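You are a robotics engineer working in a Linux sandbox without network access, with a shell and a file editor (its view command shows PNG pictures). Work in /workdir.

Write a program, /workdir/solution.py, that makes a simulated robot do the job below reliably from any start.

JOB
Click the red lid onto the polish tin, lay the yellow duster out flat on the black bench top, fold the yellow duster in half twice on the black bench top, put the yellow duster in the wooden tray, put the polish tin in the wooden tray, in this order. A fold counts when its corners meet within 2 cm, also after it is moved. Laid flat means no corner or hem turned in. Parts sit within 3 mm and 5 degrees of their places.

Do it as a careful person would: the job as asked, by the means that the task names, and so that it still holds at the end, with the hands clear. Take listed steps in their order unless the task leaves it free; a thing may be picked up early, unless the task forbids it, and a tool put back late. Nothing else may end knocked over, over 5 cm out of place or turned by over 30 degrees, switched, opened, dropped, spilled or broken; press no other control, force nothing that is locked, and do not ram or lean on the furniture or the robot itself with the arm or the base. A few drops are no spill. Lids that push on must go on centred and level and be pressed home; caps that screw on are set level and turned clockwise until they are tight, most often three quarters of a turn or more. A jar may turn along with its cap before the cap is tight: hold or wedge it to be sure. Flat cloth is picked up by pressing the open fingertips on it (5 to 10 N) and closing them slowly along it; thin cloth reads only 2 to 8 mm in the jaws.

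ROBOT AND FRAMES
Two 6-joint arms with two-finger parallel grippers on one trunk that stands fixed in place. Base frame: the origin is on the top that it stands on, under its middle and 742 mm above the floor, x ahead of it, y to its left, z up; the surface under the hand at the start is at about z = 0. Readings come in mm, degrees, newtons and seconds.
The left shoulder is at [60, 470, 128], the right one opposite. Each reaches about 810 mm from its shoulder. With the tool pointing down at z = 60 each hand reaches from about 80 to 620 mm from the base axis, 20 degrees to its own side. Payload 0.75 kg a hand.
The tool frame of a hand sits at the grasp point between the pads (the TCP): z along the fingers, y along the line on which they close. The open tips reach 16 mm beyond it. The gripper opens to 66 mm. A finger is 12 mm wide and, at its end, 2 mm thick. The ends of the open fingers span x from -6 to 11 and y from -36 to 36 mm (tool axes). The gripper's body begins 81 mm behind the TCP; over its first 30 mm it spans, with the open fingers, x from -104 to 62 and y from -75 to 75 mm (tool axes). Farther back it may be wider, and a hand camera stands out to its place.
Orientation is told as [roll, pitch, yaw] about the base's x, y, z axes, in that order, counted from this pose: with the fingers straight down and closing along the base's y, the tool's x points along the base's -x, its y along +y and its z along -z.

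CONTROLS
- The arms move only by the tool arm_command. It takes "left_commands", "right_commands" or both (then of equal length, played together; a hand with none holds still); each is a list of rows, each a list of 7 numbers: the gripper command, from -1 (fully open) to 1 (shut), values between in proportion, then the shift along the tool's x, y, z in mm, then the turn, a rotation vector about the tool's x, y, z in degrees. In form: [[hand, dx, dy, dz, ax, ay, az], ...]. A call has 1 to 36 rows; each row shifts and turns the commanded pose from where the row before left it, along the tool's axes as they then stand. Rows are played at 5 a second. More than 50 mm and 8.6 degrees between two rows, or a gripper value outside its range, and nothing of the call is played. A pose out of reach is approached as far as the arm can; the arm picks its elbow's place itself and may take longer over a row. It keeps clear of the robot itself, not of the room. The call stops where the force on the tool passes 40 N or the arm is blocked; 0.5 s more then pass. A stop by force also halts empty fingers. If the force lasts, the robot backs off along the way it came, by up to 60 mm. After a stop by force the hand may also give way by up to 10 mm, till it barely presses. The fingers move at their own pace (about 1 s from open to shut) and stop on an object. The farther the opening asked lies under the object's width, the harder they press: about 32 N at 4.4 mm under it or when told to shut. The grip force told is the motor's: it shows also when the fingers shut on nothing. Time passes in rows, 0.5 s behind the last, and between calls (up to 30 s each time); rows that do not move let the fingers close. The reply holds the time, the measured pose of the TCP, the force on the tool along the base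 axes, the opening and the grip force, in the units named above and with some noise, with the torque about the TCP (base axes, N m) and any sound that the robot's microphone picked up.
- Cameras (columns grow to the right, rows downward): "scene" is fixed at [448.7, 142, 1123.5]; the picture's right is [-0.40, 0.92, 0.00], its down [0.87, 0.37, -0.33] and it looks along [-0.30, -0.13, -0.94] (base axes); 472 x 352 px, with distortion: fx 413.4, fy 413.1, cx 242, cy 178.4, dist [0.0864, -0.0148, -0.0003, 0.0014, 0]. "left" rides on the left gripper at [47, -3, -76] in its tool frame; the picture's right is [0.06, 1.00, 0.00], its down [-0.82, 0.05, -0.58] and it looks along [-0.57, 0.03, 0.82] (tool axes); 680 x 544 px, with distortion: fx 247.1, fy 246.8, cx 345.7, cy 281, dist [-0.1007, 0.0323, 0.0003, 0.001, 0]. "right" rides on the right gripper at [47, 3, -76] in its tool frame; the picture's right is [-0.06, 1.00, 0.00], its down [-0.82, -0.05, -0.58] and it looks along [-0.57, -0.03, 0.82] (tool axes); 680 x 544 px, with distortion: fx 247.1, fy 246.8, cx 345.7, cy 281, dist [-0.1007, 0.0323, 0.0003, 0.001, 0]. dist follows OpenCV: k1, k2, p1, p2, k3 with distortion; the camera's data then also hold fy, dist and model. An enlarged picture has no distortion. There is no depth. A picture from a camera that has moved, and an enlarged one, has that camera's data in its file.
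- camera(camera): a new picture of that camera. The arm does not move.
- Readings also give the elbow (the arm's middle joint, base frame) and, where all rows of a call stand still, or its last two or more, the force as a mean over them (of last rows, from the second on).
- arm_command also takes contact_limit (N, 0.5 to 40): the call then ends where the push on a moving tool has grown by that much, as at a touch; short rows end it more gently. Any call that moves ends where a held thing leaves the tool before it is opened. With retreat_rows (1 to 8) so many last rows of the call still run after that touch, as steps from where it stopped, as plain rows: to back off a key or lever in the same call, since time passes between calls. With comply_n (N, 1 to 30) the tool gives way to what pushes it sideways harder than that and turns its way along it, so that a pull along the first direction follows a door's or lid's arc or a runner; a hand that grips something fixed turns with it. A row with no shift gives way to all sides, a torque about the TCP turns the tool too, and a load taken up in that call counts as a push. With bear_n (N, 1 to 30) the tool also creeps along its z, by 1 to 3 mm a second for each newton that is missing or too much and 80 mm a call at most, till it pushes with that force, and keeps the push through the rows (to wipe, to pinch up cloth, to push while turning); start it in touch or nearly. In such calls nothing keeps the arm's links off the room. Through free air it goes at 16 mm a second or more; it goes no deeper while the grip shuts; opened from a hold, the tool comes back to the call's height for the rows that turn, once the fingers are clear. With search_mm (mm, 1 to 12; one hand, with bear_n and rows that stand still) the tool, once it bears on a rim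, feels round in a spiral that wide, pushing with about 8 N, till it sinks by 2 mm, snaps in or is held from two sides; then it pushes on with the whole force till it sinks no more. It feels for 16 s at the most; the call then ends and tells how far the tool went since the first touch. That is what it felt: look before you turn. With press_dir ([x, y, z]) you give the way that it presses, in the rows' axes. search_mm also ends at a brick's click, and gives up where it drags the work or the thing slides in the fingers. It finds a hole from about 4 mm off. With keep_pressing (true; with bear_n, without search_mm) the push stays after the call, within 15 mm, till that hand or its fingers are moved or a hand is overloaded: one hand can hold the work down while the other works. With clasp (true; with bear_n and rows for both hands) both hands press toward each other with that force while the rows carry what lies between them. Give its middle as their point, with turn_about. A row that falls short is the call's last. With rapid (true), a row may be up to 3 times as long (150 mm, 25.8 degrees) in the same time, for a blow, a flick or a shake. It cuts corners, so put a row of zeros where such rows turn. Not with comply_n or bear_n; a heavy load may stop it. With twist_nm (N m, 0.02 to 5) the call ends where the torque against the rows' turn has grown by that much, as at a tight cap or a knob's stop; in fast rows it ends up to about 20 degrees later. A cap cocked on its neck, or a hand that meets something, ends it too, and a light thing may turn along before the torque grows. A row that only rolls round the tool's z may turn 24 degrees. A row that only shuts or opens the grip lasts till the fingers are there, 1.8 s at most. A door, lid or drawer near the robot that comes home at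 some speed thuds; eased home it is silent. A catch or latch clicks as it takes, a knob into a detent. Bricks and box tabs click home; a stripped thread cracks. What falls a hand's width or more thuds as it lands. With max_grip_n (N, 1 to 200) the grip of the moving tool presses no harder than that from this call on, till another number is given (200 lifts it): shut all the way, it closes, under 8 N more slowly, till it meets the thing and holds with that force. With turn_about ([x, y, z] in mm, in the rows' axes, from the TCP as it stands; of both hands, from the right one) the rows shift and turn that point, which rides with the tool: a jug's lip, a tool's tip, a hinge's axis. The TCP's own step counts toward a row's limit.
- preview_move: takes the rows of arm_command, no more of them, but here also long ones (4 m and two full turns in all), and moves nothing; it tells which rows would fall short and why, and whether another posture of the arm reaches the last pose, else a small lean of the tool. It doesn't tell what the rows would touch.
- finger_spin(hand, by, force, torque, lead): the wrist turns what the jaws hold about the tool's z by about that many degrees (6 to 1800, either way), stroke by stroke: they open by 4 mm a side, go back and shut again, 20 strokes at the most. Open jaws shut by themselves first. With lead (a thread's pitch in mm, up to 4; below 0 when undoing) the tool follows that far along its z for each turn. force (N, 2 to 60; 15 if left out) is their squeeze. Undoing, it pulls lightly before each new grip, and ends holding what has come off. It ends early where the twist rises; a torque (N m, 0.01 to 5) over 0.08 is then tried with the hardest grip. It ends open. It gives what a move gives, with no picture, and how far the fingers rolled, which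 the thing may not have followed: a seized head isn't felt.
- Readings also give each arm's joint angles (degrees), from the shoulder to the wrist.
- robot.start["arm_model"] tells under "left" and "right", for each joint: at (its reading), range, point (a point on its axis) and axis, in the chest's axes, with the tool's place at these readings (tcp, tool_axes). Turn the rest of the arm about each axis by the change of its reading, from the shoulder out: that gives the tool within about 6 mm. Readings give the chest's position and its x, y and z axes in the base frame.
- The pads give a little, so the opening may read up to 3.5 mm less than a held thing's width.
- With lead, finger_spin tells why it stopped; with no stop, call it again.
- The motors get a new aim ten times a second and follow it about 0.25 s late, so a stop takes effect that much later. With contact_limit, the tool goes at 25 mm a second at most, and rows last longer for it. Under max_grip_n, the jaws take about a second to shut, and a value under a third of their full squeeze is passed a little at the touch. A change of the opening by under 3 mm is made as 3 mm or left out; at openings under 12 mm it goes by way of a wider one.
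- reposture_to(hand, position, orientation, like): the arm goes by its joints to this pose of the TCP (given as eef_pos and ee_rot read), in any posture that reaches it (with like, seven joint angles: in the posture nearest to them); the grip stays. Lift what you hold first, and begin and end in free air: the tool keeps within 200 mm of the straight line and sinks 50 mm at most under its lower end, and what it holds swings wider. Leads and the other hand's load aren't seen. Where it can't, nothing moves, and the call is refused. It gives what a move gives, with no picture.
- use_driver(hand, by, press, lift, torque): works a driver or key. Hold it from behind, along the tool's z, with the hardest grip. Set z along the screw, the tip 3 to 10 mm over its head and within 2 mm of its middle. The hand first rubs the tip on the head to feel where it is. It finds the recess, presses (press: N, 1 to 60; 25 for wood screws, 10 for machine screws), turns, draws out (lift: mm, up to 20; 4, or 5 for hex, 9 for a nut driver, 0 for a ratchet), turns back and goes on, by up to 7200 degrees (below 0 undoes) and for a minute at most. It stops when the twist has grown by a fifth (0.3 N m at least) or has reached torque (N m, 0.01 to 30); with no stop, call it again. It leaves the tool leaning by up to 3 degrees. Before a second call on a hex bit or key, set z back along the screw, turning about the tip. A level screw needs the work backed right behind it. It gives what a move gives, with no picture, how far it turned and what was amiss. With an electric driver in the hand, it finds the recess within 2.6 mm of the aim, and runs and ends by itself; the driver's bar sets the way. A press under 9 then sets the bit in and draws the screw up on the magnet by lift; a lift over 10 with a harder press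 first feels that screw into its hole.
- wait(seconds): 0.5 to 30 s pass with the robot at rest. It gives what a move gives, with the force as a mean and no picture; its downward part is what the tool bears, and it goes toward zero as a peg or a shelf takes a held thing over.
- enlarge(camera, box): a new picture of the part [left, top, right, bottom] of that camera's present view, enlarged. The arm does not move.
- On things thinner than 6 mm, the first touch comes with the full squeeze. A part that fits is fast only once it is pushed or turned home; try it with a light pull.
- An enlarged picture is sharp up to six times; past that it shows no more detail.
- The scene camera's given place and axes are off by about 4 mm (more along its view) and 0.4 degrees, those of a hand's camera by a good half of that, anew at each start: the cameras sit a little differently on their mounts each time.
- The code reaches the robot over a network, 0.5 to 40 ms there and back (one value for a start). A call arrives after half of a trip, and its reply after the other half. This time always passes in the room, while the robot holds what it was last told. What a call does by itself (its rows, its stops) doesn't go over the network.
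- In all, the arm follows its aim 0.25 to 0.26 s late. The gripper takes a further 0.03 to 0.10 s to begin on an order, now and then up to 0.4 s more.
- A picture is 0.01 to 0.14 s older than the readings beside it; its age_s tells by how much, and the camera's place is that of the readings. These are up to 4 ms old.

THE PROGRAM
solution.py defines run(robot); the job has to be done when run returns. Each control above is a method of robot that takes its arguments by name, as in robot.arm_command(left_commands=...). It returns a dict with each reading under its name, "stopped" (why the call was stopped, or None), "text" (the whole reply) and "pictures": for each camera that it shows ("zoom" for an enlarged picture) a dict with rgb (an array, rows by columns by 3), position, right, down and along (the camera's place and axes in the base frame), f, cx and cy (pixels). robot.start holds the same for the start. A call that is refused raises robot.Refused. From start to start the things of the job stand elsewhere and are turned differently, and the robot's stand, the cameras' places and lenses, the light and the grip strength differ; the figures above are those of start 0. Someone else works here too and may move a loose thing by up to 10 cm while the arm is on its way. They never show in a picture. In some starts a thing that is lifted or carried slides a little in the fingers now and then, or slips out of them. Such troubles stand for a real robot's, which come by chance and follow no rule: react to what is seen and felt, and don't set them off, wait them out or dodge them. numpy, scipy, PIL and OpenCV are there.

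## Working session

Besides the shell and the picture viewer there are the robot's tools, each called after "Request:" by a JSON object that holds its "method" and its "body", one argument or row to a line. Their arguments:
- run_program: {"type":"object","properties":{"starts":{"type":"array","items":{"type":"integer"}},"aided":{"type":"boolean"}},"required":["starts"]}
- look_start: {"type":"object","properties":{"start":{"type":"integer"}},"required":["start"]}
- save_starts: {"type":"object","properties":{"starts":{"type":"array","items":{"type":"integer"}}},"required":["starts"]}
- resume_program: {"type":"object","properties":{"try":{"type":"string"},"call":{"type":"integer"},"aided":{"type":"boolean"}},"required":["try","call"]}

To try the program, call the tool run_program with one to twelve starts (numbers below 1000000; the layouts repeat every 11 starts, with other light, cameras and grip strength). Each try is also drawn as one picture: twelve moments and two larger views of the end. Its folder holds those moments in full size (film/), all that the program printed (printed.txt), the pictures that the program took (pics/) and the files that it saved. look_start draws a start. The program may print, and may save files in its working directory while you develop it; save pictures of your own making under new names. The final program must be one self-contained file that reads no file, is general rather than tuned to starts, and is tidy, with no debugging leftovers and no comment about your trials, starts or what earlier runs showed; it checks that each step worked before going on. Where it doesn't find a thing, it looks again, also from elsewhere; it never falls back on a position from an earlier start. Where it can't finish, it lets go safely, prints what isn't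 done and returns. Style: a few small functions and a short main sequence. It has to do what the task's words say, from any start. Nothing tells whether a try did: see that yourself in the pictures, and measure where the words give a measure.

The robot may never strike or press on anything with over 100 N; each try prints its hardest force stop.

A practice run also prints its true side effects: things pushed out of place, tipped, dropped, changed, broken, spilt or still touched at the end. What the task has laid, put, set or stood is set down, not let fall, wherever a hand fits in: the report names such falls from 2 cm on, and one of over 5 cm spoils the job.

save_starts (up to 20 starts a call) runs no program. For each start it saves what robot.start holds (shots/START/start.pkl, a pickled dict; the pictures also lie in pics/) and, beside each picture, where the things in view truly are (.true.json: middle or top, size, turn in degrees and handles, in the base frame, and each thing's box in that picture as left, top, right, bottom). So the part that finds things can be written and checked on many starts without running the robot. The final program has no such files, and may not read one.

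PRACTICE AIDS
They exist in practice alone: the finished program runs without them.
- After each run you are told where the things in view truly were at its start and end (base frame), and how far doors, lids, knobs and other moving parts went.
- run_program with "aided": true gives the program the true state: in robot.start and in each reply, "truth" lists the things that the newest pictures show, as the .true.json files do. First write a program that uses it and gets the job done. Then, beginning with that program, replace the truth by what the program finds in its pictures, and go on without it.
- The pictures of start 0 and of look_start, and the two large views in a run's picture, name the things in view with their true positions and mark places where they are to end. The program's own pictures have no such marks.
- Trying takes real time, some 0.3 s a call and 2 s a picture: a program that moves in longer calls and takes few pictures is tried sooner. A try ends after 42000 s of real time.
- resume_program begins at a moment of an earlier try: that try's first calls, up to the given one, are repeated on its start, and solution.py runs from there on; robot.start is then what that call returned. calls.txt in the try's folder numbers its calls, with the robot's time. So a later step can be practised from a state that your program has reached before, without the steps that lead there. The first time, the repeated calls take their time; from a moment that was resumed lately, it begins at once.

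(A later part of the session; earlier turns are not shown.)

```bash
cd /workdir; cat src/a_geometry.py src/b_calib.py src/c_rig.py
```

```text
"""Close the polish tin, lay the duster out, fold it twice and put both in the tray.

Lengths are in mm, angles in degrees and places in the base frame, with the bench top at z = 0.
A pose is a pair (point, rotation matrix) of a hand's tool.
"""
from collections import namedtuple
from itertools import permutations

import cv2
import numpy as np
from scipy.ndimage import gaussian_filter1d, maximum_filter1d
from scipy.optimize import least_squares
from scipy.spatial.transform import Rotation

HANDS = ("left", "right")
SHOULDER = {"left": np.array([60.0, 470, 128]), "right": np.array([60.0, -470, 128])}
UPPER_ARM, FOREARM, TOOL = np.array([60.0, 0, 300]), np.array([0.0, 0, 300]), 200.0
JOINT_LOW, JOINT_HIGH = (-165, -95, 36, -165, -95, -160), (165, 66, 168, 165, 118, 160)
X, Y, Z = np.eye(3)
FINGERS_DOWN = np.diag([-1.0, 1, -1])
FLANGE = np.array([[0.0, 0, 1], [0, 1, 0], [-1, 0, 0]])
TIP = 16.0  # the fingertips reach this far beyond the tool point
WIDEST = 66.0
BODY = np.array([(x, y, z) for x in (-104, -62, -20, 20, 62) for y in (-75, -38, 0, 38, 75) for z in (-81, -130)], float)


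class Trouble(Exception):
    """A step cannot be finished."""


# ---------------------------------------------------------------- geometry

def vec(*values):
    return np.array(values, float)


def norm(v):
    return np.linalg.norm(v, axis=-1)


def unit(v):
    return v / norm(v)[..., None]


def at(point, z):
    """The point's place on the bench, at height z."""
    return vec(point[0], point[1], z)


def turn(rotation_vector):
    return cv2.Rodrigues(np.radians(np.asarray(rotation_vector, float)))[0]


def turn_between(a, b):
    """Rotation vector from orientation a to b, in the axes of a."""
    return Rotation.from_matrix(a.T @ b).as_rotvec(degrees=True)


def bearing(v):
    return np.degrees(np.arctan2(v[1], v[0]))


def heading(angle):
    return turn(angle * Z) @ X


def wrap(angle):
    return (angle + 180) % 360 - 180


def aim(yaw, tilt=0.0, toward=None):
    """Fingers down with the camera looking along `yaw`, then leaned to point `toward` a bearing."""
    toward = yaw if toward is None else toward
    return turn(-tilt * heading(toward + 90)) @ turn(yaw * Z) @ FINGERS_DOWN


def outward(hand, point):
    return bearing(at(point, 0) - SHOULDER[hand])


def other(hand):
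    return "left" if hand == "right" else "right"


def forward(hand, q):
    """Tool pose for the six joint angles."""
    waist = turn(q[0] * Z)
    fore = waist @ turn((q[1] + q[2]) * Y)
    wrist = SHOULDER[hand] + waist @ turn(q[1] * Y) @ UPPER_ARM + fore @ FOREARM
    rot = fore @ turn(-90 * Y) @ turn(q[3] * X) @ turn(q[4] * Y) @ turn(q[5] * X) @ FLANGE
    return wrist + TOOL * rot[:, 2], rot


def inverse(hand, point, rot, roll=0.0):
    """Joint angles for a tool pose, in the wrist posture whose forearm roll is nearest to `roll`."""
    wrist = point - TOOL * rot[:, 2] - SHOULDER[hand]
    reach, upper, lower = norm(wrist[:2]), norm(UPPER_ARM), norm(FOREARM)
    spread = (upper ** 2 + wrist @ wrist - lower ** 2) / (2 * upper * norm(wrist))
    lean = np.arctan2(reach, wrist[2]) - np.arccos(np.clip(spread, -1, 1))
    fore = np.degrees(np.arctan2(reach - upper * np.sin(lean), wrist[2] - upper * np.cos(lean)))
    shoulder = np.degrees(lean - np.arctan2(UPPER_ARM[0], UPPER_ARM[2]))
    w = (turn(bearing(wrist) * Z) @ turn((fore - 90) * Y)).T @ rot @ FLANGE.T
    a, c = np.degrees(np.arctan2(w[1, 0], -w[2, 0])), np.degrees(np.arctan2(w[0, 1], w[0, 2]))
    b = np.degrees(np.arccos(np.clip(w[0, 0], -1, 1)))
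    if abs(wrap(a - roll)) > 90:
        a, b, c = wrap(a + 180), -b, wrap(c + 180)
    return vec(bearing(wrist), shoulder, fore - shoulder, a, b, c)


def reachable(hand, point, rot):
    q = inverse(hand, point, rot)
    return bool(np.all(q > JOINT_LOW) and np.all(q < JOINT_HIGH))


def fingertips(pose):
    return pose[0] + TIP * pose[1][:, 2]


def tipped(tip, rot):
    return tip - TIP * rot[:, 2], rot


def touching(spot, rot):
    """The pose in which the lowest part of the fingertips is at a spot."""
    lean = at(rot[:, 2], 0)
    return tipped(spot + 18 * lean + 12 * norm(lean) * Z, rot)


def backed(pose, way):
    return pose[0] - way * pose[1][:, 2], pose[1]


def raised(pose, way):
    return pose[0] + way * Z, pose[1]


def has_room(point, rot, fence=None):
    """Whether the gripper's body is clear of the leaning trunk, and in front of a plane (point, normal) if one is given."""
    body = point + BODY @ rot.T
    clear = norm(body[:, :2] + np.outer(0.24 * (body[:, 2] - 50), X[:2])).min() > 42
    return clear and (fence is None or ((body - fence[0]) @ fence[1]).min() > 5)


def reaching(hand, spot, yaw, towards=(), leans=range(0, 80, 4), fence=None, tilt=np.zeros(3)):
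    """The pose that touches a spot, leaned toward one of the bearings no more than the arm needs; None if there is none."""
    for lean in leans:
        for toward in (towards or [outward(hand, spot)])[:None if lean else 1]:
            pose = touching(spot, turn(tilt) @ aim(yaw, lean, toward))
            if has_room(*pose, fence) and reachable(hand, *pose):
                return pose
    return None


# ---------------------------------------------------------------- pictures

def lens(picture):
    matrix = np.array([[picture["f"], 0, picture["cx"]], [0, picture.get("fy", picture["f"]), picture["cy"]], [0, 0, 1]])
    return matrix, np.asarray(picture.get("dist", np.zeros(5)), float)


def camera_axes(picture):
    return np.column_stack([picture["right"], picture["down"], picture["along"]])


def placed(picture, position, axes):
    return {**picture, "position": position, "right": axes[:, 0], "down": axes[:, 1], "along": axes[:, 2]}


def project(picture, points):
    """Pixels of points; those beside or behind the camera fall far outside the picture."""
    local = (np.reshape(points, (-1, 3)) - picture["position"]) @ camera_axes(picture)
    matrix, (k1, k2, p1, p2, k3) = lens(picture)
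    ahead = local[:, 2] > 0.4 * norm(local)
    x, y = (local[:, :2] / np.where(ahead, local[:, 2], 1)[:, None]).T
    r2 = x * x + y * y
    k = 1 + r2 * (k1 + r2 * (k2 + r2 * k3))
    bent = np.column_stack([x * k + 2 * p1 * x * y + p2 * (r2 + 2 * x * x), y * k + p1 * (r2 + 2 * y * y) + 2 * p2 * x * y])
    return np.where(ahead[:, None], bent * matrix.diagonal()[:2] + matrix[:2, 2], -1e4)


def rays(picture, pixels):
    pixels = np.reshape(pixels, (-1, 1, 2)).astype(float)
    flat = cv2.undistortPointsIter(pixels, *lens(picture), None, None, (3, 40, 1e-6))[:, 0]
    return unit(np.column_stack([flat, np.ones(len(flat))]) @ camera_axes(picture).T)


def on_level(picture, pixels, z=0.0):
    """Where the pixels' rays meet the level plane at height z."""
    ways = rays(picture, pixels)
    return picture["position"] + ways * ((z - picture["position"][2]) / np.minimum(ways[:, 2:], -1e-3))


class Map:
    """A square grid on the bench, into which pictures are drawn as seen from straight above."""

    def __init__(self, middle, half, step):
        self.origin, self.step = np.asarray(middle[:2]) - half, step
        self.size = int(2 * half / step)
        self.places = self.place(np.stack(np.meshgrid(range(self.size), range(self.size)), -1))

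    def place(self, cells, z=0.0):
        flat = self.origin + np.asarray(cells, float) * self.step
        return np.concatenate([flat, np.full_like(flat[..., :1], z)], -1)

    def cell(self, points):
        return (np.asarray(points)[..., :2] - self.origin) / self.step

    def draw(self, picture, *layers, z=0.0):
        pixels = project(picture, self.places + z * Z).reshape(self.size, self.size, 2).astype(np.float32)
        return [cv2.remap(layer, pixels, None, cv2.INTER_LINEAR) for layer in layers]


def blur(image, sigma):
    return cv2.GaussianBlur(np.asarray(image, np.float32), (0, 0), sigma)


def disc(radius):
    return cv2.getStructuringElement(cv2.MORPH_ELLIPSE, (2 * int(radius) + 1,) * 2)


def patches(mask, least=1):
    """The connected parts of a mask with at least so many pixels, the largest first."""
    count, labels, stats, _ = cv2.connectedComponentsWithStats(mask.astype(np.uint8))
    return [labels == i for i in sorted(range(1, count), key=lambda i: -stats[i, 4]) if stats[i, 4] >= least]


def outline(mask):
    contours = cv2.findContours(mask.astype(np.uint8), cv2.RETR_EXTERNAL, cv2.CHAIN_APPROX_NONE)[0]
    return max(contours, key=len)[:, 0].astype(float)


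def past_fingers(picture):
    """Mask of the pixels that the open fingers leave free; all of them for the scene camera."""
    height, width = picture["rgb"].shape[:2]
    if picture["camera"] == "scene":
        return np.ones((height, width), np.uint8)
    rim = [(-1.8, -1.6), (1.8, -1.6), (1.8, -0.12), (1.1, -0.1), (0.3, -0.31), (0.24, -0.08), (0.55, 0.82), (0.68, 1.3),
           (-0.68, 1.3), (-0.57, 0.82), (-0.24, -0.08), (-0.29, -0.31), (-1.15, -0.14), (-1.8, -0.15)]
    matrix = lens(picture)[0]
    return cv2.fillPoly(np.zeros((height, width), np.uint8), [np.int32(rim * matrix.diagonal()[:2] + matrix[:2, 2])], 1)


# ---------------------------------------------------------------- calibration

class Calibration:
    """What lies between the readings and the truth: joint zeros, sag, arm bases and camera mounts."""

    ARM = vec(1.5, 1, 1.5, 4, 3, 2, 0.5, 0.5, 0.5, 10, 10, 10, 0.5, 0.5, 1.5, 1.5, 1.5, 0.2, 0.2, 0.2)
    SCENE = vec(4, 4, 6, 0.4, 0.4, 0.4)
    COUNT = 2 * len(ARM) + len(SCENE)

    def __init__(self, values=None):
        self.values = np.zeros(self.COUNT) if values is None else values
        left, right, scene = np.split(self.values * np.r_[self.ARM, self.ARM, self.SCENE], [len(self.ARM), 2 * len(self.ARM)])
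        self.arm = {hand: np.split(errors, [6, 9, 12, 14]) for hand, errors in zip(HANDS, (left, right))}
        self.mount = {"scene": scene, **{hand: self.arm[hand][4] for hand in HANDS}}

    def joint_error(self, hand, q):
        zeros, sag = self.arm[hand][:2]
        upper, fore, tool = np.sin(np.radians([q[1] + 11, q[1] + q[2], q[1] + q[2] + q[4]]))
        return zeros + vec(0, sag[0] * (upper + fore), sag[1] * fore, 0, sag[2] * tool, 0)

    def true_pose(self, hand, q):
        """Where the tool is when its joints read q."""
        point, rot = forward(hand, q + self.joint_error(hand, q))
        shift, lean = self.arm[hand][2], turn([*self.arm[hand][3], 0])
        return SHOULDER[hand] + shift + lean @ (point - SHOULDER[hand]), lean @ rot

    def joints_for(self, hand, point, rot, roll=0.0):
        """What the joints must read for the tool to be at this pose."""
        shift, lean = self.arm[hand][2], turn([*self.arm[hand][3], 0])
        q = inverse(hand, SHOULDER[hand] + lean.T @ (point - shift - SHOULDER[hand]), lean.T @ rot, roll)
        return q - self.joint_error(hand, q)

    def correct(self, picture):
        """The picture with its camera's true place and axes."""
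        camera, (position, axes) = picture["camera"], picture["mount"]
        position, axes = position + self.mount[camera][:3], turn(self.mount[camera][3:]) @ axes
        if camera == "scene":
            return placed(picture, position, axes)
        point, rot = self.true_pose(camera, picture["joints"])
        return placed(picture, point + rot @ position, rot @ axes)


def bench_grain(picture, grid):
    """The bench top's faint scratches and smudges on the grid, and the mask of where they show."""
    rgb = blur(picture["rgb"], 0.7)
    top = rgb.max(2)
    plain = (top - rgb.min(2) < 0.4 * top + 4) & (top > 12) & (top < 170)
    shade, seen = grid.draw(picture, np.log(rgb.mean(2) + 5), plain * np.float32(past_fingers(picture)))
    sharp = norm(grid.places - picture["position"]) ** 2 < 3.5 * picture["position"][2] * picture["f"]
    smooth = cv2.morphologyEx(shade, cv2.MORPH_GRADIENT, disc(2)) < 0.3
    parts = patches(cv2.erode(np.uint8((seen > 0.99) & sharp & smooth), disc(2)), 1500)
    mask = np.float32(sum(parts, np.zeros(shade.shape)))

    def mean(image, sigma):
        return blur(image * mask, sigma) / (blur(mask, sigma) + 1e-6)

    grain = (mean(shade, 0.9) - mean(shade, 5)) * mask
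    return np.clip(grain / np.sqrt(mean(grain ** 2, 10) + 0.004 ** 2), -3, 3), mask


def match_grain(first, second, search, half=16):
    """Rows (x1, y1, x2, y2) of grid cells that show the same spot in two views."""
    (grain, mask), (target, target_mask) = first, second
    size = (2 * half + 1,) * 2
    shared = (cv2.blur(mask, size) > 0.85) & (cv2.blur(target_mask, size) > 0.5)
    energy = np.pad(cv2.boxFilter(target ** 2, -1, size, normalize=False), search + half) + 100
    grain, target, pairs = np.pad(grain, search + half), np.pad(target, search + half), []
    for y, x in np.argwhere(shared[::16, ::16]) * 16 + search + half:
        patch = grain[y - half:y + half + 1, x - half:x + half + 1]
        window = target[y - half - search:y + half + search + 1, x - half - search:x + half + search + 1]
        score = cv2.matchTemplate(window, patch, cv2.TM_CCORR)
        score /= np.sqrt((patch ** 2).sum() * energy[y - search:y + search + 1, x - search:x + search + 1] + 1e-6)
        v, u = np.unravel_index(score.argmax(), score.shape)
        if score[v, u] > 0.4 and 0 < min(u, v) and max(u, v) < 2 * search:
            fine = [(a - c) / (2 * (a - 2 * b + c)) for a, b, c in (score[v, u - 1:u + 2], score[v - 1:v + 2, u])]
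            pairs.append(vec(x, y, x + u - search + fine[0], y + v - search + fine[1]) - search - half)
    if len(pairs) >= 6:
        pairs = np.array(pairs)
        warp, good = cv2.estimateAffine2D(pairs[:, :2].copy(), pairs[:, 2:].copy(), ransacReprojThreshold=2.5)
        if warp is not None and good.sum() >= 6 and np.abs(warp[:, :2] - np.eye(2)).max() < 0.3:
            return pairs[good[:, 0] > 0]
    return np.zeros((0, 4))


def shared_spots(pictures, grid, search):
    """For each spot of the bench that two pictures share: both their numbers and rays (camera axes)."""
    grains = [bench_grain(picture, grid) for picture in pictures]
    numbers, ways = [np.zeros((0, 2), int)], [np.zeros((0, 2, 3))]
    for i, j in zip(*np.triu_indices(len(pictures), 1)):
        pairs = match_grain(grains[i], grains[j], search)
        pairs = pairs[::1 + len(pairs) // 40]
        numbers.append(np.tile((i, j), (len(pairs), 1)))
        ways.append(np.stack([(grid.place(cells) - pictures[k]["position"]) @ camera_axes(pictures[k])
                              for k, cells in ((i, pairs[:, :2]), (j, pairs[:, 2:]))], 1))
    return np.concatenate(numbers), np.concatenate(ways)


def fit_calibration(pictures, middle):
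    """The calibration under which all pictures agree on the bench, and how many spots each camera shares."""
    calibration, grid = Calibration(), Map(middle, 330, 1.5)
    heights = vec(*(picture["position"][2] for picture in pictures))
    postures = [(picture["camera"], picture["joints"]) for picture in pictures if picture["camera"] in HANDS]
    read = np.array([forward(*posture)[0] for posture in postures])

    def gaps(trial):
        views = [trial.correct(picture) for picture in pictures]
        origin = np.array([view["position"] for view in views])[numbers]
        way = np.einsum("nkij,nkj->nki", np.array([camera_axes(view) for view in views])[numbers], ways)
        spot = origin[..., :2] - way[..., :2] * origin[..., 2:] / way[..., 2:]
        return (spot[:, 0] - spot[:, 1]) * (heights[numbers] / origin[..., 2]).mean(1, keepdims=True)

    def misfit(values, scale):
        trial = Calibration(values)
        gap = gaps(trial)
        drift = np.array([trial.true_pose(*posture)[0] for posture in postures]) - read
        return np.r_[(0.5 * gap / np.sqrt(1 + norm(gap)[:, None] / scale)).ravel(), drift.ravel() / 10, values]

    for search in (44, 24, 8):
        numbers, ways = shared_spots([calibration.correct(picture) for picture in pictures], grid, search)
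        calibration = Calibration(least_squares(misfit, calibration.values, args=(search / 16,), max_nfev=12).x)
    agreeing = [pictures[k]["camera"] for k in numbers[norm(gaps(calibration)) < 2].ravel()]
    return calibration, {camera: agreeing.count(camera) for camera in (*HANDS, "scene")}


# ---------------------------------------------------------------- the robot

def row(a, b, opening):
    """The row of an arm command that leads from pose a to pose b."""
    return [round(float(v), 4) for v in (1 - 2 * opening / WIDEST, *a[1].T @ (b[0] - a[0]), *turn_between(a[1], b[1]))]


class Rig:
    """The two arms and three cameras, moved and read in true coordinates."""

    PLAY = vec(0.33, 0.46, 0.42, 0.15, 0.12, 0.25)  # how far friction keeps each joint behind its command

    def __init__(self, robot):
        self.robot, self.reading, self.calibration = robot, dict(robot.start), Calibration()
        self.command, self.heard = {hand: self.joints(hand) for hand in HANDS}, ""
        self.opening = {hand: WIDEST if self.width(hand) > 60 else 0.0 for hand in HANDS}
        self.scene = self.tagged("scene", robot.start["pictures"].get("scene") or robot.camera(camera="scene")["pictures"]["scene"])

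    def read_pose(self, hand):
        rot = Rotation.from_euler("xyz", self.reading[hand + "_ee_rot"], degrees=True).as_matrix() @ FINGERS_DOWN
        return vec(*self.reading[hand + "_eef_pos"]), rot

    def joints(self, hand):
        roll = self.reading[hand + "_joint angles"][4] * (-1 if hand == "left" else 1)
        return inverse(hand, *self.read_pose(hand), roll)

    def pose(self, hand):
        return self.calibration.true_pose(hand, self.joints(hand))

    def width(self, hand):
        return self.reading[hand + "_gripper_width"]

    def tagged(self, camera, picture):
        point, rot = (np.zeros(3), np.eye(3)) if camera == "scene" else self.read_pose(camera)
        mount = rot.T @ (picture["position"] - point), rot.T @ camera_axes(picture)
        joints = None if camera == "scene" else self.joints(camera)
        return self.calibration.correct({**picture, "camera": camera, "mount": mount, "joints": joints})

    def look(self, camera):
        reply = self.robot.camera(camera=camera)
        self.reading.update(reply)
        picture = self.tagged(camera, reply["pictures"][camera])
        if camera == "scene":
            self.scene = picture
        return picture

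    def look_at(self, middle, half):
        """The scene camera's enlarged picture of a square of the bench."""
        scene = self.calibration.correct(self.scene)
        pixels = project(scene, [middle + half * heading(angle) for angle in range(0, 360, 45)])
        size = vec(*scene["rgb"].shape[1::-1])
        low = np.clip(pixels.min(0), 0, size - 24)
        box = [int(v) for v in (*low, *np.clip(pixels.max(0), low + 24, size))]
        return self.tagged("scene", self.robot.enlarge(camera="scene", box=box)["pictures"]["zoom"])

    def play(self, tracks, rest=0, **options):
        """Send each hand along its track of (joint angles, opening), one entry a row. True if nothing stopped it."""
        rows, ends = {}, {}
        for hand, track in tracks.items():
            before, rows[hand] = self.joints(hand), []
            lag, pose = self.command[hand] - before, forward(hand, self.command[hand])
            for q, opening in track:
                lag, before = np.clip(lag + 5 * wrap(q - before), -self.PLAY, self.PLAY), q
                last, pose = pose, forward(hand, q + lag)
                rows[hand].append(row(last, pose, opening))
            rows[hand] += [row(pose, pose, track[-1][1])] * rest
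            ends[hand], self.opening[hand] = before + lag, track[-1][1]
        finished = self.send(rows, **options)
        for hand in tracks:
            lag = np.clip(wrap(ends[hand] - self.joints(hand)), -self.PLAY, self.PLAY)
            self.command[hand] = self.joints(hand) + lag * finished
        return finished

    def send(self, rows, **options):
        steps = np.concatenate(list(rows.values()))
        if norm(steps[:, 1:4]).max() > 49.5 or norm(steps[:, 4:]).max() > 8.5:
            options["rapid"] = True
        for first in range(0, len(next(iter(rows.values()))), 36):
            self.reading.update(self.robot.arm_command(**{hand + "_commands": r[first:first + 36] for hand, r in rows.items()}, **options))
            self.heard += " ".join(line for line in self.reading["text"].splitlines() if line.startswith("heard"))
            if self.reading["stopped"]:
                return False
        return True

    def move(self, paths, pace=45.0, ease=False, rest=0, **options):
        """Move hands together in straight lines through their poses, at `pace` mm a row. A third entry sets the opening."""
        now = {hand: (*self.pose(hand), self.opening[hand]) for hand in paths}
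        tracks = {hand: [(self.joints(hand), None)] for hand in paths}
        for goals in zip(*paths.values()):
            goals = {hand: (*goal, now[hand][2])[:3] for hand, goal in zip(paths, goals)}
            twist = {hand: turn_between(now[hand][1], goals[hand][1]) for hand in paths}
            length = max(max(norm(goals[hand][0] - now[hand][0]) / pace, norm(twist[hand]) / max(pace / 4, 6)) for hand in paths)
            shares = np.linspace(0, 1, int(np.ceil(length * (1.3 if ease else 1) + 1e-6)) + 1)[1:]
            for share in shares - np.sin(2 * np.pi * shares) / 10 if ease else shares:
                for hand, (point, rot, _) in now.items():
                    pose = point + share * (goals[hand][0] - point), rot @ turn(share * twist[hand])
                    tracks[hand].append((self.calibration.joints_for(hand, *pose, tracks[hand][-1][0][3]), goals[hand][2]))
            now = goals
        return self.play({hand: track[1:] for hand, track in tracks.items()}, rest, **options)

    def swing(self, goals, pace=70.0, rest=0):
        """Move hands together to their poses by turning each joint evenly, for long ways through free air."""
        starts = {hand: self.joints(hand) for hand in goals}
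        ends = {hand: self.calibration.joints_for(hand, *goal[:2]) for hand, goal in goals.items()}
        length = 1.0
        for hand in goals:
            poses = [forward(hand, q) for q in np.linspace(starts[hand], ends[hand], 9)]
            for (a, rot_a), (b, rot_b) in zip(poses, poses[1:]):
                length = max(length, 8 * norm(b - a) / pace, 32 * norm(turn_between(rot_a, rot_b)) / pace)
        shares = np.linspace(0, 1, int(np.ceil(length)) + 2)[1:]
        shares -= np.sin(2 * np.pi * shares) / 16
        return self.play({hand: [(starts[hand] + share * (ends[hand] - starts[hand]), (*goal, self.opening[hand])[2]) for share in shares]
                          for hand, goal in goals.items()}, rest)

    def settle(self, goals, within=2.0, tries=3):
        """Correct the hands' poses till they are within so many mm of their goals. True if they are."""
        for left in range(tries, -1, -1):
            off = {hand: [goal] for hand, goal in goals.items() if norm(self.pose(hand)[0] - goal[0]) > within}
            if not off or not left:
                return not off
            self.move(off)

    def nudge(self, paths, **options):
        """Move hands by the steps between their poses, one a row: for hands that press on something and lag their command."""
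        rows = {}
        for hand, path in paths.items():
            read = [forward(hand, self.calibration.joints_for(hand, *pose[:2], self.joints(hand)[3])) for pose in path]
            openings = [(*pose, self.opening[hand])[2] for pose in path[1:]]
            rows[hand], self.opening[hand] = [row(*step) for step in zip(read, read[1:], openings)], openings[-1]
        self.send(rows, **options)
        self.command.update({hand: self.joints(hand) for hand in paths})

    def grip(self, hands, opening, rows=1, **options):
        """Set the fingers' opening and stand still for so many rows."""
        self.opening.update({hand: opening for hand in hands})
        self.send({hand: [[1 - 2 * opening / WIDEST] + [0] * 6] * rows for hand in hands}, **options)

    def lift(self, hands, way=24):
        """Take hands that have been pressing straight up."""
        self.nudge({hand: [raised(self.pose(hand), z) for z in np.linspace(0, way, 4)] for hand in hands})
```

```bash
cd /workdir; cat src/d_setup.py src/e_find.py src/f_tin.py
```

```text
# ---------------------------------------------------------------- getting ready

def side(hand):
    return 1 if hand == "left" else -1


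def parked(hand):
    return vec(280, 490 * side(hand), 220), aim(0), WIDEST


def rise(rig, height=130.0):
    """Bring hands that are low straight up."""
    low = {hand: [(at(point, height), rot)] for hand in HANDS for point, rot in [rig.pose(hand)] if point[2] < height - 30}
    for hand, [(point, rot)] in low.items():
        if not reachable(hand, point, rot):
            low[hand] = [(point - 50 * heading(outward(hand, point)), rot)]
    if low:
        rig.move(low)


def park(rig, rest=0):
    rise(rig)
    away = {hand: parked(hand) for hand in HANDS if norm(rig.pose(hand)[0] - parked(hand)[0]) > 20 or rig.opening[hand] < WIDEST}
    if away:
        rig.swing(away, rest=rest)


def tour(rig):
    """Pictures of the free part of the bench, from many postures and with all cameras."""
    s = side(rig.near)
    stops = {rig.near: [(300, 320, 230, 0, 0, 0), (260, 220, 150, -70, 0, 0), (290, 80, 150, -60, 0, 0), (260, 60, 280, 0, 25, 0),
                        (210, 130, 160, 0, 45, 0), (230, 170, 170, 30, 35, 70), (240, 200, 150, 70, 0, 0), (280, 260, 200, 20, -20, 20)],
             rig.far: [(270, -60, 250, 0, 10, 0), (260, 0, 150, -60, 0, 0), (250, 20, 170, -20, 35, -50), (250, 130, 150, 0, 40, 0),
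                       (250, 60, 280, 20, 35, 0), (250, 20, 150, 60, 10, 0), (290, -20, 190, 30, 30, 50)]}
    pictures = [rig.look_at(vec(x, y * s, 0), 130) for x, y in ((250, 30), (250, 250), (120, 150))]
    for hand in stops:
        for x, y, z, yaw, tilt, toward in stops[hand]:
            point = vec(x, y * s, z)
            rig.swing({hand: (point, aim(outward(hand, point) - s * yaw, tilt, outward(hand, point) - s * toward))}, rest=2)
            pictures.append(rig.look(hand))
        rig.swing({hand: parked(hand)})
    return pictures


def calibrate(rig):
    pictures = []
    for _ in range(2):
        pictures += tour(rig)
        rig.calibration, shared = fit_calibration(pictures, vec(220, 130 * side(rig.near)))
        if min(shared.values()) > 100:
            return
    raise Trouble("the cameras do not agree on where the bench is")


def get_ready(rig):
    """The duster is worked on beside the tray: the hand on that side is the near one, the hand on the tray's side the far one."""
    park(rig, rest=2)
    tray, _ = search(rig, find_tray, "tray")
    rig.near, rig.far = HANDS if tray[1] < 0 else HANDS[::-1]
    park(rig)
    calibrate(rig)


# ---------------------------------------------------------------- finding things

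def coloured(picture, hues, saturations, darkest):
    """Mask of a colour, ending where the colour has faded by half."""
    hue, saturation, value = cv2.split(cv2.cvtColor(blur(picture["rgb"], 0.8) / 255, cv2.COLOR_RGB2HSV))
    mask = (hues[0] < wrap(hue)) & (wrap(hue) < hues[1]) & (saturations[0] < saturation) & (saturation <= saturations[1]) & (value > darkest)
    strength = saturation * value * mask
    inner = cv2.erode(np.uint8(mask), disc(2)) > 0
    return inner | (strength > 0.5 * cv2.dilate(strength, disc(2)))


RED, WAX, YELLOW, WOOD = ((-18, 10), (0.3, 1), 0.1), ((20, 56), (0.33, 1), 0.16), ((26, 60), (0.56, 1), 0.16), ((22, 52), (0.2, 0.62), 0.42)
Round = namedtuple("Round", "name colour radius low top")  # the coloured part, a disc from height `low` to `top`
LID, TIN = Round("red lid", RED, 28.3, 1, 12.5), Round("polish tin", WAX, 23.3, 34, 35)
CLOSED_TIN = Round("closed tin", RED, 28.3, 27, 38.5)
LOOSE_LID = Round("lid on the tin", RED, 28.3, 33, 44)
HELD_LID_RADIUS = 27.9
TRAY = vec(320, 240)


def fit_round(picture, pixels, thing):
    """Middle and radius of the upright disc with this outline, and the share of the outline that fits it."""
    upper, lower = (on_level(picture, pixels, z)[:, :2] for z in (thing.top, thing.low))
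    grain = norm(at(upper.mean(0), thing.top) - picture["position"]) / picture["f"]

    def misfit(circle):
        share = np.clip(((circle[:2] - upper) * (lower - upper)).sum(1) / (norm(lower - upper) ** 2 + 1e-9), 0, 1)
        return norm(upper + share[:, None] * (lower - upper) - circle[:2]) - circle[2] + grain / 2

    fit = least_squares(misfit, [*upper.mean(0), thing.radius], loss="cauchy", f_scale=grain)
    return at(fit.x, thing.top), fit.x[2], np.mean(np.abs(fit.fun) < 0.5 + grain)


def find_round(picture, thing, slack=0.18, least=0.7):
    """The middle of the thing's top and its radius, if the picture shows it whole."""
    found = []
    for patch in patches(cv2.morphologyEx(np.uint8(coloured(picture, *thing.colour)), cv2.MORPH_OPEN, disc(1)), 50):
        pixels = outline(patch)
        spread = np.ptp(on_level(picture, pixels, thing.top), axis=0)[:2] / (2 * thing.radius)
        if 0.6 < spread.min() and spread.max() < 1.6:
            middle, radius, share = fit_round(picture, pixels, thing)
            around = project(picture, [middle + 2 * thing.radius * heading(angle) for angle in range(0, 360, 15)])
            bright = cv2.remap(picture["rgb"].max(2), np.float32(around)[None], None, cv2.INTER_NEAREST)
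            distinct = thing.colour is RED or np.median(bright) < 140
            if abs(radius / thing.radius - 1) < slack and share > least and distinct and -230 < middle[0] < 560:
                found.append((share, middle, radius))
    return max(found, key=lambda entry: entry[0])[1:] if found else None


def find_tray(picture):
    """The middle of the tray and the bearing of its length."""
    grid = Map((200, 0), 600, 4)
    light = coloured(picture, *WOOD) + 0.7 * coloured(picture, *YELLOW)
    wood, dark = grid.draw(picture, np.float32(light.clip(0, 1)), np.float32(picture["rgb"].max(2) < 110), z=20)
    offsets = np.abs(np.stack([Map((0, 0), 242, 4).places @ turn(angle * Z) for angle in range(0, 180, 2)])[..., :2]) - TRAY / 2
    best = 0.55, None
    for angle, beyond in zip(range(0, 180, 2), offsets.max(-1)):
        inside, around = np.float32(beyond < 0), np.float32((beyond > 6) & (beyond < 30))
        score = cv2.filter2D(wood, -1, inside / inside.sum()) * np.sqrt(np.abs(cv2.filter2D(dark, -1, around / around.sum())))
        if score.max() > best[0]:
            best = score.max(), (grid.place(np.unravel_index(score.argmax(), score.shape)[::-1]) + vec(2, 2, 0), angle)
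    return best[1]


def yellow(picture):
    """Mask of the duster's colour, without the duller and redder shade of wood."""
    mask = coloured(picture, *YELLOW)
    hue, saturation, _ = cv2.split(cv2.cvtColor(blur(picture["rgb"], 0.8) / 255, cv2.COLOR_RGB2HSV))
    return mask & (hue * saturation > 0.67 * np.percentile(np.append((hue * saturation)[mask], 0), 70))


def find_duster(picture, z=3.0):
    """The outline of the duster, as points on the level z."""
    for patch in patches(cv2.morphologyEx(np.uint8(yellow(picture)), cv2.MORPH_OPEN, disc(1)), 100)[:3]:
        points = on_level(picture, outline(patch), z)
        if 3500 < area(points) < 130000 and -260 < points[:, 0].mean() < 580:
            return points
    return None


def area(points):
    return cv2.contourArea(np.float32(points[:, :2]))


def depth(points, spot):
    """How far a spot lies inside an outline."""
    return cv2.pointPolygonTest(np.float32(points[:, :2]), (float(spot[0]), float(spot[1])), True)


def search(rig, finder, what):
    """What the finder makes of the first picture that shows it: from the scene camera, then from the hands, moved about."""
    for x, y, yaw in ((None,) * 3, (250, 170, 0), (130, 560, 0), (330, 330, 90), (120, 200, -90)):
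        if x is not None:
            rise(rig)
            points = {hand: vec(x, y * side(hand), 260) for hand in HANDS}
            rig.swing({hand: (point, aim(outward(hand, point) + yaw * side(hand))) for hand, point in points.items()}, rest=3)
        for camera in ("scene", *HANDS):
            found = finder(rig.look(camera))
            if found is not None:
                return found
    raise Trouble(f"the {what} is nowhere to be seen")


# ---------------------------------------------------------------- the tin

def facing(hand, point):
    return aim(outward(hand, point))


def sight(rig, hand, thing, place=None):
    """Hover over a round thing till the hand's camera has it right below. The middle of its top."""
    for _ in range(6):
        if place is None:
            park(rig)
            place = search(rig, lambda picture: find_round(picture, thing), thing.name)[0]
        hover = at(place, thing.top + 60), facing(hand, place), WIDEST
        if norm(rig.pose(hand)[0] - hover[0]) > 90 or norm((rig.pose(hand)[0] - place)[:2]) > 20:
            rise(rig)
            rig.swing({hand: (at(place, 130), *hover[1:])})
        rig.move({hand: [hover]}, pace=25, ease=True, rest=2)
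        found = find_round(rig.look(hand), thing, 0.1, 0.6)
        if found and norm(found[0] - place) < 15:
            return found[0]
        place = found and found[0]
    raise Trouble(f"the {thing.name} cannot be made out from above")


def holds_round(rig, hand):
    return 50 < rig.width(hand) < 61


def take(rig, hand, thing, height, place=None):
    """Close the fingers round a thing, their tips at this height. The middle of its top."""
    for _ in range(4):
        place = sight(rig, hand, thing, place)
        above, down = [tipped(at(place, z), facing(hand, place)) for z in (thing.top + 8, height)]
        rig.move({hand: [above]}, pace=20, ease=True)
        rig.settle({hand: above}, 1.5, 5)
        rig.move({hand: [down]}, pace=8)
        if rig.settle({hand: down}, 2.5, 2):
            rig.grip([hand], 0)
            if holds_round(rig, hand):
                return place
            rig.grip([hand], WIDEST)
    raise Trouble(f"the {thing.name} cannot be grasped")


def carry(rig, hand, goal):
    """Lift what the hand holds to the height of a pose, and take it over there. True if it is still held."""
    point, rot = rig.pose(hand)
    rig.move({hand: [(at(point, goal[0][2]), rot)]}, pace=15)
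    if holds_round(rig, hand):
        rig.move({hand: [goal]}, pace=30, rest=2)
    return holds_round(rig, hand)


def set_down(rig, hand, spot, height):
    """Carry what the hand holds with the fingertips at `height`, lower them to a spot and let go."""
    if carry(rig, hand, tipped(at(spot, height), aim(0))):
        rig.move({hand: [tipped(spot, aim(0))]}, pace=8, ease=True)
        rig.grip([hand], WIDEST)


def lid_in_hand(rig, hand, picture, held):
    """The middle of the held lid's top in the tool's axes, starting from a guess."""
    point, rot = rig.pose(hand)
    top = (point + rot @ held)[2]
    found = find_round(picture, LID._replace(low=top - 11.5, top=top), least=0.5)
    if found is None:
        return held
    return rot.T @ (picture["position"] + (found[0] - picture["position"]) * HELD_LID_RADIUS / found[1] - point)


def seat_lid(rig, hand, tin, held):
    """Lower the held lid onto the tin. True if it went over the neck rather than landing on the rim."""
    rot = facing(hand, tin)
    high, over, entering, down = [(at(tin, top) - rot @ held, rot) for top in (64, 53, 46.5, 41.5)]
    rig.move({hand: [high, over]}, pace=18)
    rig.settle({hand: over}, 0.9, 8)
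    rig.move({hand: [entering]}, pace=3)
    rig.move({hand: [down]}, pace=3)
    return holds_round(rig, hand) and rig.pose(hand)[0][2] < down[0][2] + 2.1


def lay_lid_aside(rig, hand, tin):
    """Put the held lid on the bench beside the tin."""
    set_down(rig, hand, at(tin + 110 * unit(at(vec(260, 300 * side(hand), 0) - tin, 0)), 2), 55)


def put_lid_on(rig, hand, miss):
    """Take the lid and set it on the tin; where that fails, try again so far off the middle. True if it sits there."""
    tin = sight(rig, hand, TIN)
    lid = take(rig, hand, LID, 3.0)
    point, rot = rig.pose(hand)
    held = rot.T @ (lid - point) * vec(1, 0, 1)
    offsets = [0 * miss, miss, -miss]
    for _ in range(6):
        if not offsets or not carry(rig, hand, tipped(at(tin + 56 * heading(outward(hand, tin)), 62), facing(hand, tin))):
            break
        picture = rig.look(hand)
        found = find_round(picture, TIN)
        expected, tin = tin, (found or search(rig, lambda view: find_round(view, TIN), TIN.name))[0]
        if found and norm(tin - expected) < 8 and seat_lid(rig, hand, tin + offsets.pop(0), lid_in_hand(rig, hand, picture, held)):
            rig.grip([hand], WIDEST)
            return True
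    if holds_round(rig, hand):
        lay_lid_aside(rig, hand, tin)
    return False


def clicked(rig):
    return "snap" in rig.heard or "click" in rig.heard


def press_lid(rig, hand):
    """Press on the middle of the lid with the shut fingers, unless it sits askew. True if it clicked."""
    lid = sight(rig, hand, CLOSED_TIN, at(rig.pose(hand)[0], CLOSED_TIN.top))
    over = *tipped(lid + 6 * Z, facing(hand, lid)), 0.0
    rig.move({hand: [(*raised(over, 15), 0.0)]}, pace=10, rest=2)
    rig.settle({hand: over}, 2)
    for force in (5, 14, 22, 30):
        rig.grip([hand], 0, 5, bear_n=force)
        if clicked(rig) or fingertips(rig.pose(hand))[2] > lid[2] + 5.5:
            break
    rig.lift([hand], 60)
    return clicked(rig)


def close_tin(rig):
    hand, rig.heard = rig.near, ""
    for attempt in range(6):
        if put_lid_on(rig, hand, 1.6 * heading(67 * attempt)):
            if press_lid(rig, hand) or press_lid(rig, hand):
                return
            lay_lid_aside(rig, hand, take(rig, hand, LOOSE_LID, 35.0, at(rig.pose(hand)[0], LOOSE_LID.top)))
    raise Trouble("the lid has not clicked")


def find_tin(rig):
    park(rig)
    return search(rig, lambda picture: find_round(picture, CLOSED_TIN), CLOSED_TIN.name)[0]


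def move_tin(rig, hand, place, goal, lift):
    """Stand the closed tin at a goal, lifting it by so much on the way."""
    take(rig, hand, CLOSED_TIN, 16.0, place)
    set_down(rig, hand, goal + 15 * Z, 16 + lift)


def clear_bench(rig):
    """Stand the tin out of the duster's way."""
    for _ in range(5):
        tin = find_tin(rig)
        if tin[1] * side(rig.near) > 490:
            return
        move_tin(rig, rig.near, tin, vec(280, 540 * side(rig.near), 0), 12)
    raise Trouble("the tin is still in the duster's way")
```

```bash
cd /workdir; cat src/g_shape.py src/h_handle.py
```

```text
# ---------------------------------------------------------------- the duster's shape

SIDE = 314.0  # the duster's side
Edge = namedtuple("Edge", "worth a b length")  # a stretch of the outline, counter-clockwise from a to b


def evened(points):
    """An outline made counter-clockwise and smooth, with a point every 2 mm."""
    points = gaussian_filter1d(points[::1 if cv2.contourArea(np.float32(points[:, :2]), True) > 0 else -1], 1.0, axis=0, mode="wrap")
    way = np.r_[0, np.cumsum(norm(np.diff(points, axis=0)))]
    return np.column_stack([np.interp(np.arange(0, way[-1], 2), way, column) for column in (points * vec(1, 1, 0)).T])


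def survey(rig, z=3.0):
    """With the hands out of the way, the duster's outline."""
    park(rig, rest=2)
    rough = search(rig, lambda picture: find_duster(picture, z), "duster")
    middle, radius = cv2.minEnclosingCircle(np.float32(rough[:, :2]))
    points = find_duster(rig.look_at(at(middle, 0), radius + 35), z)
    return evened(rough if points is None or area(points) < 0.6 * area(rough) else points)


def undisturbed(rig):
    """Whether the scene camera shows no duster where its last picture showed bare bench."""
    before = rig.scene
    bare = cv2.erode(np.uint8((before["rgb"].max(2) < 140) & ~coloured(before, *YELLOW)), disc(2)) > 0
    return (coloured(rig.look("scene"), *YELLOW) & bare).sum() < 150


def cover(points):
    """The share of the whole duster's area that an outline holds."""
    return area(points) / SIDE ** 2


def bends(points, reach):
    """How far the outline turns at each point, seen over so many mm to either side."""
    before, after = points - np.roll(points, reach // 2, 0), np.roll(points, -reach // 2, 0) - points
    return wrap(bearing(after.T) - bearing(before.T))


def kinks(points):
    """The numbers of the points at which the outline turns, and how much each looks like a corner of the duster."""
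    bend = bends(points, 16)
    found = np.flatnonzero((np.abs(bend) == maximum_filter1d(np.abs(bend), 13, mode="wrap")) & (np.abs(bend) > 22))
    legs = np.minimum(*(norm(points[np.roll(found, step)] - points[found]) for step in (1, -1)))
    square = np.interp(bends(points, 40)[found], (52, 78, 95, 135), (0, 1, 1, 0))
    return found, square * np.interp(bend[found], (40, 68), (0, 1)) * np.interp(legs, (30, 80), (0.6, 1))


def edge_along(stretch, likeness):
    """A stretch of the outline, worth the more the longer and straighter it is and the more its ends look like corners."""
    a, b = stretch[0], stretch[-1]
    length = norm(b - a)
    wave = np.abs((stretch - a) @ np.cross(unit(b - a), Z)).max()
    if length > SIDE + 14:
        a, b = (a, a + (b - a) * 280 / length) if likeness[0] > likeness[1] else (b + (a - b) * 280 / length, b)
        likeness, length = [0.5 * max(likeness), 0], 280
    whole = min(likeness) > 0.4 and length > SIDE - 30
    worth = length / SIDE * (0.2 + sum(likeness)) * (0.15 + np.exp(-(wave / (8 + 0.04 * length)) ** 2))
    return Edge(worth, a, b, min(length + 10, SIDE - 3) if whole else length)


def edges(points):
    """The stretches between kinks of the outline that two hands can take."""
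    found, likeness = kinks(points)
    stretches = {(i, j): np.roll(points, -found[i], 0)[:(found[j] - found[i]) % len(points) + 1] for i, j in permutations(range(len(found)), 2)}
    return [edge_along(stretch, likeness[list(ends)]) for ends, stretch in stretches.items()
            if norm(stretch[-1] - stretch[0]) > max(135, 1.5 * len(stretch))]


def frame(points):
    """The corners of the smallest rectangle round an outline."""
    return np.column_stack([cv2.boxPoints(cv2.minAreaRect(np.float32(points[:, :2]))), np.zeros(4)])


def corners(points):
    """The four points of a roughly rectangular outline that reach farthest into the corners of its frame."""
    box = frame(points)
    ways = unit(box - np.roll(box, 1, 0)) + unit(box - np.roll(box, -1, 0))
    return points[(points @ ways.T).argmax(0)]


def by_hand(rig, quad):
    """The corners of a rectangle in pairs, by the hand on whose side they lie."""
    return dict(zip((rig.far, rig.near), np.split(quad[np.argsort(quad[:, 1] * side(rig.near))], 2)))


def sides(quad):
    return norm(quad - np.roll(quad, 1, 0))


def squared(points):
    """The points at which the straightened sides of a roughly rectangular outline meet."""
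    quad, lines = corners(points), []
    for a, b in zip(quad, np.roll(quad, 1, 0)):
        along, aside = (points - a) @ (b - a) / norm(b - a) ** 2, (points - a) @ np.cross(unit(b - a), Z)
        dx, dy, x, y = cv2.fitLine(np.float32(points[(abs(along - 0.5) < 0.36) & (abs(aside) < 50), :2]), cv2.DIST_HUBER, 0, 0.01, 0.01)[:, 0]
        lines.append(np.cross(vec(x, y, 1), vec(x + dx, y + dy, 1)))
    meetings = np.cross(lines, np.roll(lines, 1, 0))
    return meetings / meetings[:, 2:] - Z


def whole_square(points):
    """The corners of the whole duster, laid over a nearly flat outline."""
    quad = squared(points)
    angle = np.degrees(np.angle((((quad - quad.mean(0)) @ [1, 1j, 0]) ** 4).sum())) / 4
    return np.array([quad.mean(0) + SIDE / np.sqrt(2) * heading(angle + k) for k in range(0, 360, 90)])


def is_flat(points):
    """Whether the outline is the whole square, with no corner or hem missing."""
    if cover(points) < 0.955:
        return False
    quad = squared(points)
    return sides(quad).min() > SIDE - 14 and min(depth(points, corner) for corner in quad) > -14


def is_folded(points, length, width):
    """Whether the outline fills a rectangle no larger than well met corners make it."""
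    short, long = np.sort(sides(frame(points))[:2])
    return short < width + 12 and long < length + 13 and area(points) > 0.9 * length * width


# ---------------------------------------------------------------- handling the duster

FRONT = 394.0  # no fingertip presses farther ahead than this
BACK, LANE = 76.0, 26.0  # the duster is laid out ahead of x = BACK, from LANE beside the trunk's middle outward
OVERHANG, SWEEP, ROCK, OPENING, MARGIN, BACKWARD = 85, 0, 3.0, 48, 5, 0.6
Pinch = namedtuple("Pinch", "opening force slant", defaults=[0])
# An edge or crease, known by its middle and the way it faces, is lifted, turned by `twist` and laid down along that way.
# So much cloth is `hanging` from it; that first meets the bench at `touch` and is drawn on by `drag`; the hands `tilt` back.
Drape = namedtuple("Drape", "middle facing twist touch hanging drag tilt sweep", defaults=[0, 0])


def pinch_spot(points, target, closing, opening, margin):
    """The spot nearest to a target at which both open fingertips are on the cloth; None if there is none near."""
    grid = Map(target, 90, 1)
    cloth = cv2.fillPoly(np.zeros((grid.size,) * 2, np.uint8), [np.int32(grid.cell(points).round())], 1)
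    room = cv2.distanceTransform(cloth * (grid.places[..., 0] < FRONT + margin), cv2.DIST_L2, 3)
    free = np.ones(room.shape, bool)
    for offset in [a * heading(closing) + b * heading(closing + 90) for a in (-opening / 2 - 2, opening / 2 + 2) for b in (-6, 6)]:
        free &= cv2.warpAffine(room, np.column_stack([np.eye(2), -offset[:2]]), room.shape) > margin
    spots = grid.places[free]
    return spots[norm(spots - target).argmin()] if len(spots) and norm(spots - target).min() < 55 else None


def holds_cloth(rig, hand):
    return rig.width(hand) > 0.4


def hover(rig, poses, opening, within=2.5):
    """Bring the opened fingers to just above their poses."""
    above = {hand: backed(pose, 90) for hand, pose in poses.items()}
    rig.swing({hand: (point - 25 * heading(outward(hand, point)) * (not reachable(hand, point, rot)), rot, opening) for hand, (point, rot) in above.items()})
    rig.move({hand: [backed(pose, 40), raised(pose, 12)] for hand, pose in poses.items()}, pace=20, ease=True)
    rig.settle({hand: raised(pose, 11) for hand, pose in poses.items()}, within)


def pressing(rig, hands, force, slant=0):
    """The options of a call in which hands that lean alike press downward."""
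    down = turn(slant * Y) @ -np.mean([rig.read_pose(hand)[1][2] for hand in hands], 0)
    return {"bear_n": force, "press_dir": down.tolist()}


def rock(rig, angles, press):
    """Roll pressing hands about the middle of their fingertips, so that one tip bears more. The heights of those middles."""
    paths = {}
    for hand, angle in angles.items():
        pose = rig.pose(hand)
        paths[hand] = [pose] + [tipped(fingertips(pose), turn(angle * unit(np.cross(pose[1][:, 1], Z))) @ pose[1])] * 2
    rig.nudge(paths, keep_pressing=True, **press)
    return vec(*(fingertips(rig.pose(hand))[2] for hand in angles))


def press_and_shut(rig, draws, pinch):
    """Press the open fingers down, rock them to feel at which roll both tips bear alike, and shut them as the hands are drawn aside."""
    press = pressing(rig, draws, pinch.force, pinch.slant)
    rig.grip(draws, pinch.opening, 5, keep_pressing=True, **press)
    one, another = (rock(rig, dict.fromkeys(draws, angle), press) for angle in (ROCK, -2 * ROCK))
    rock(rig, dict(zip(draws, ROCK - np.clip(np.degrees((one - another) / (pinch.opening + 2)), -ROCK, ROCK))), press)
    steps = ((0, 1), (0.25, 1), (0.45, 0.8), (0.65, 0.6), (0.85, 0.4), (1, 0), (1, 0))
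    rig.nudge({hand: [(point + way * draw, rot, width * pinch.opening) for way, width in steps]
               for hand, draw in draws.items() for point, rot in [rig.pose(hand)]}, **press)
    if pinch.force > 15:
        rig.grip(draws, 0, 6, **{**press, "bear_n": 4})


def pinch_up(rig, poses, pinch):
    """From just above, pinch the cloth and lift it a little. True if every hand holds.

    A fingertip that would pull the cloth away from the other hand is kept still, by moving its hand inward as the fingers shut.
    """
    rig.move({hand: [raised(pose, 3)] for hand, pose in poses.items()}, pace=8)
    middle = np.mean([point for point, _ in poses.values()], 0)
    draws = {hand: np.clip((middle - point) @ rot[:, 1] / (0.7 * norm(middle - point) + 1), -1, 1) * rot[:, 1] * pinch.opening / 2
             for hand, (point, rot) in poses.items()}
    alike = np.ptp([rot[2] for _, rot in poses.values()], axis=0).max() < 0.3
    for group in [draws] if alike else [{hand: draw} for hand, draw in draws.items()]:
        press_and_shut(rig, group, pinch)
    rig.lift(poses)
    return all(holds_cloth(rig, hand) for hand in poses)


def let_go(rig, hands, opening=50):
    rig.grip(hands, opening)
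    rig.move({hand: [backed(rig.pose(hand), 70)] for hand in hands}, pace=25)


def follow(rig, paths, pace, rest=0):
    """Move through the poses; where the cloth leaves a hand on the way, go on to the last of them."""
    if not rig.move(paths, pace, rest=rest):
        rig.move({hand: path[-1:] for hand, path in paths.items()}, pace, rest=rest)


def trail(rig, hand, start, end):
    """Hang the held duster from one place, draw it down along the bench to another and let go."""
    point, rot = rig.pose(hand)
    up = [at(point, 130), *np.linspace(at(point, 200), start, 5)[1:]]
    tips = [*up, *np.linspace(start, at(end, 18), 9)[1:]]
    roll = wrap(bearing(-rot[:, 0]) - outward(hand, point))
    poses = [reaching(hand, tip, outward(hand, tip) + roll * 0.6 ** k) for k, tip in enumerate(tips)]
    if rig.move({hand: [pose for pose in poses[:len(up)] if pose]}, pace=40, rest=5) and holds_cloth(rig, hand):
        rig.move({hand: [pose for pose in poses[len(up):] if pose]}, pace=30)
    let_go(rig, [hand])


def stations(drape):
    """On the way up and down: the edge's middle, its twist, how steeply the cloth hangs from it and the hands' share of the tilt."""
    way, length = turn(drape.twist * Z) @ drape.facing, drape.hanging
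    top, end = drape.touch - 15 * way, length + drape.drag
    up = [(at(drape.middle + share * (top - drape.middle), height * (length + 24)), share * drape.twist, slope, 0)
          for share, height, slope in ((0, 0.25, 0), (0.1, 0.6, 60), (0.3, 0.9, 90), (0.55, 1, 90), (0.8, 1, 90), (1, 1, 90))]
    down = [(at(drape.touch + ahead * way, z), drape.twist, slope, tilt)
            for ahead, z, slope, tilt in ((22, length - 12, 90, 0.2), (22 + 0.35 * length, 0.8 * length, 75, 0.4),
                                          (0.72 * end, 0.44 * length, 50, 0.8), (end - 22 + 2.5 * drape.sweep, 30, 20, 1), (end, 13 - drape.sweep / 2, 0, 1))]
    return up, down


def plan_hand(hand, drape, spot, closing, yaw, opening, stretch, lean=0):
    """The poses in which a hand pinches, rises, lays down and leaves; None if it cannot."""
    line = np.cross(drape.facing, Z)
    line *= np.sign(line @ (spot - drape.middle))
    gather = 0.375 * opening * np.abs(np.array([line, drape.facing]) @ heading(closing))
    aside, behind = (spot - drape.middle) @ line - gather[0] + stretch, gather[1] - (spot - drape.middle) @ drape.facing
    up, down = stations(drape)
    away = [(down[-1][0] + turn(drape.twist * Z) @ (ahead * gather[1] / (0.375 * opening) * drape.facing) + z * Z, drape.twist, 0, tilt)
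            for ahead, z, tilt in ((11, 0, 0.6), (23, 0, 0.2), (30, 18, 0), (30, 75, 0))]
    poses = [reaching(hand, spot, yaw, (yaw, yaw + 180), range(lean, 48, 2), (drape.middle + gather[0] * line, line))]
    for middle, twist, slope, tilt in up + down + away:
        if poses[-1] is None:
            break
        out, way = (turn(twist * Z) @ v for v in (line, drape.facing))
        tip = middle + aside * out - behind * (np.cos(np.radians(slope)) * way + np.sin(np.radians(slope)) * Z)
        towards = [bearing(-out), *(outward(hand, tip) + vec(0, -35, 35)), bearing(-tip)]
        poses.append(first(reaching(hand, tip, yaw + twist + slack, towards, range(lean, 64, 4), (middle, out), tilt * drape.tilt * np.cross(Z, way))
                           for slack in (0, -20, 20)))
    if poses[-1] is None or np.abs(np.diff([inverse(hand, *pose) for pose in poses], axis=0)).max() > 90:
        return None
    return poses[0], poses[1:1 + len(up)], poses[1 + len(up):-4], [(*pose, width) for pose, width in zip(poses[-4:], (30, 60, 60, 60))]


def yaws_for(hand, spot, closing):
    """Both ways of closing the fingers along a bearing, the easier first."""
    return sorted((closing + 90, closing - 90), key=lambda yaw: abs(wrap(yaw - outward(hand, spot))))


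def first(options):
    return next((option for option in options if option is not None), None)


def lay_down(rig, plan):
    """Lift the pinched cloth, let it hang, lay it down and leave it."""
    follow(rig, {hand: poses[1] for hand, poses in plan.items()}, 35, rest=3)
    follow(rig, {hand: poses[2] for hand, poses in plan.items()}, 24)
    rig.move({hand: poses[3] for hand, poses in plan.items()}, pace=16)
```

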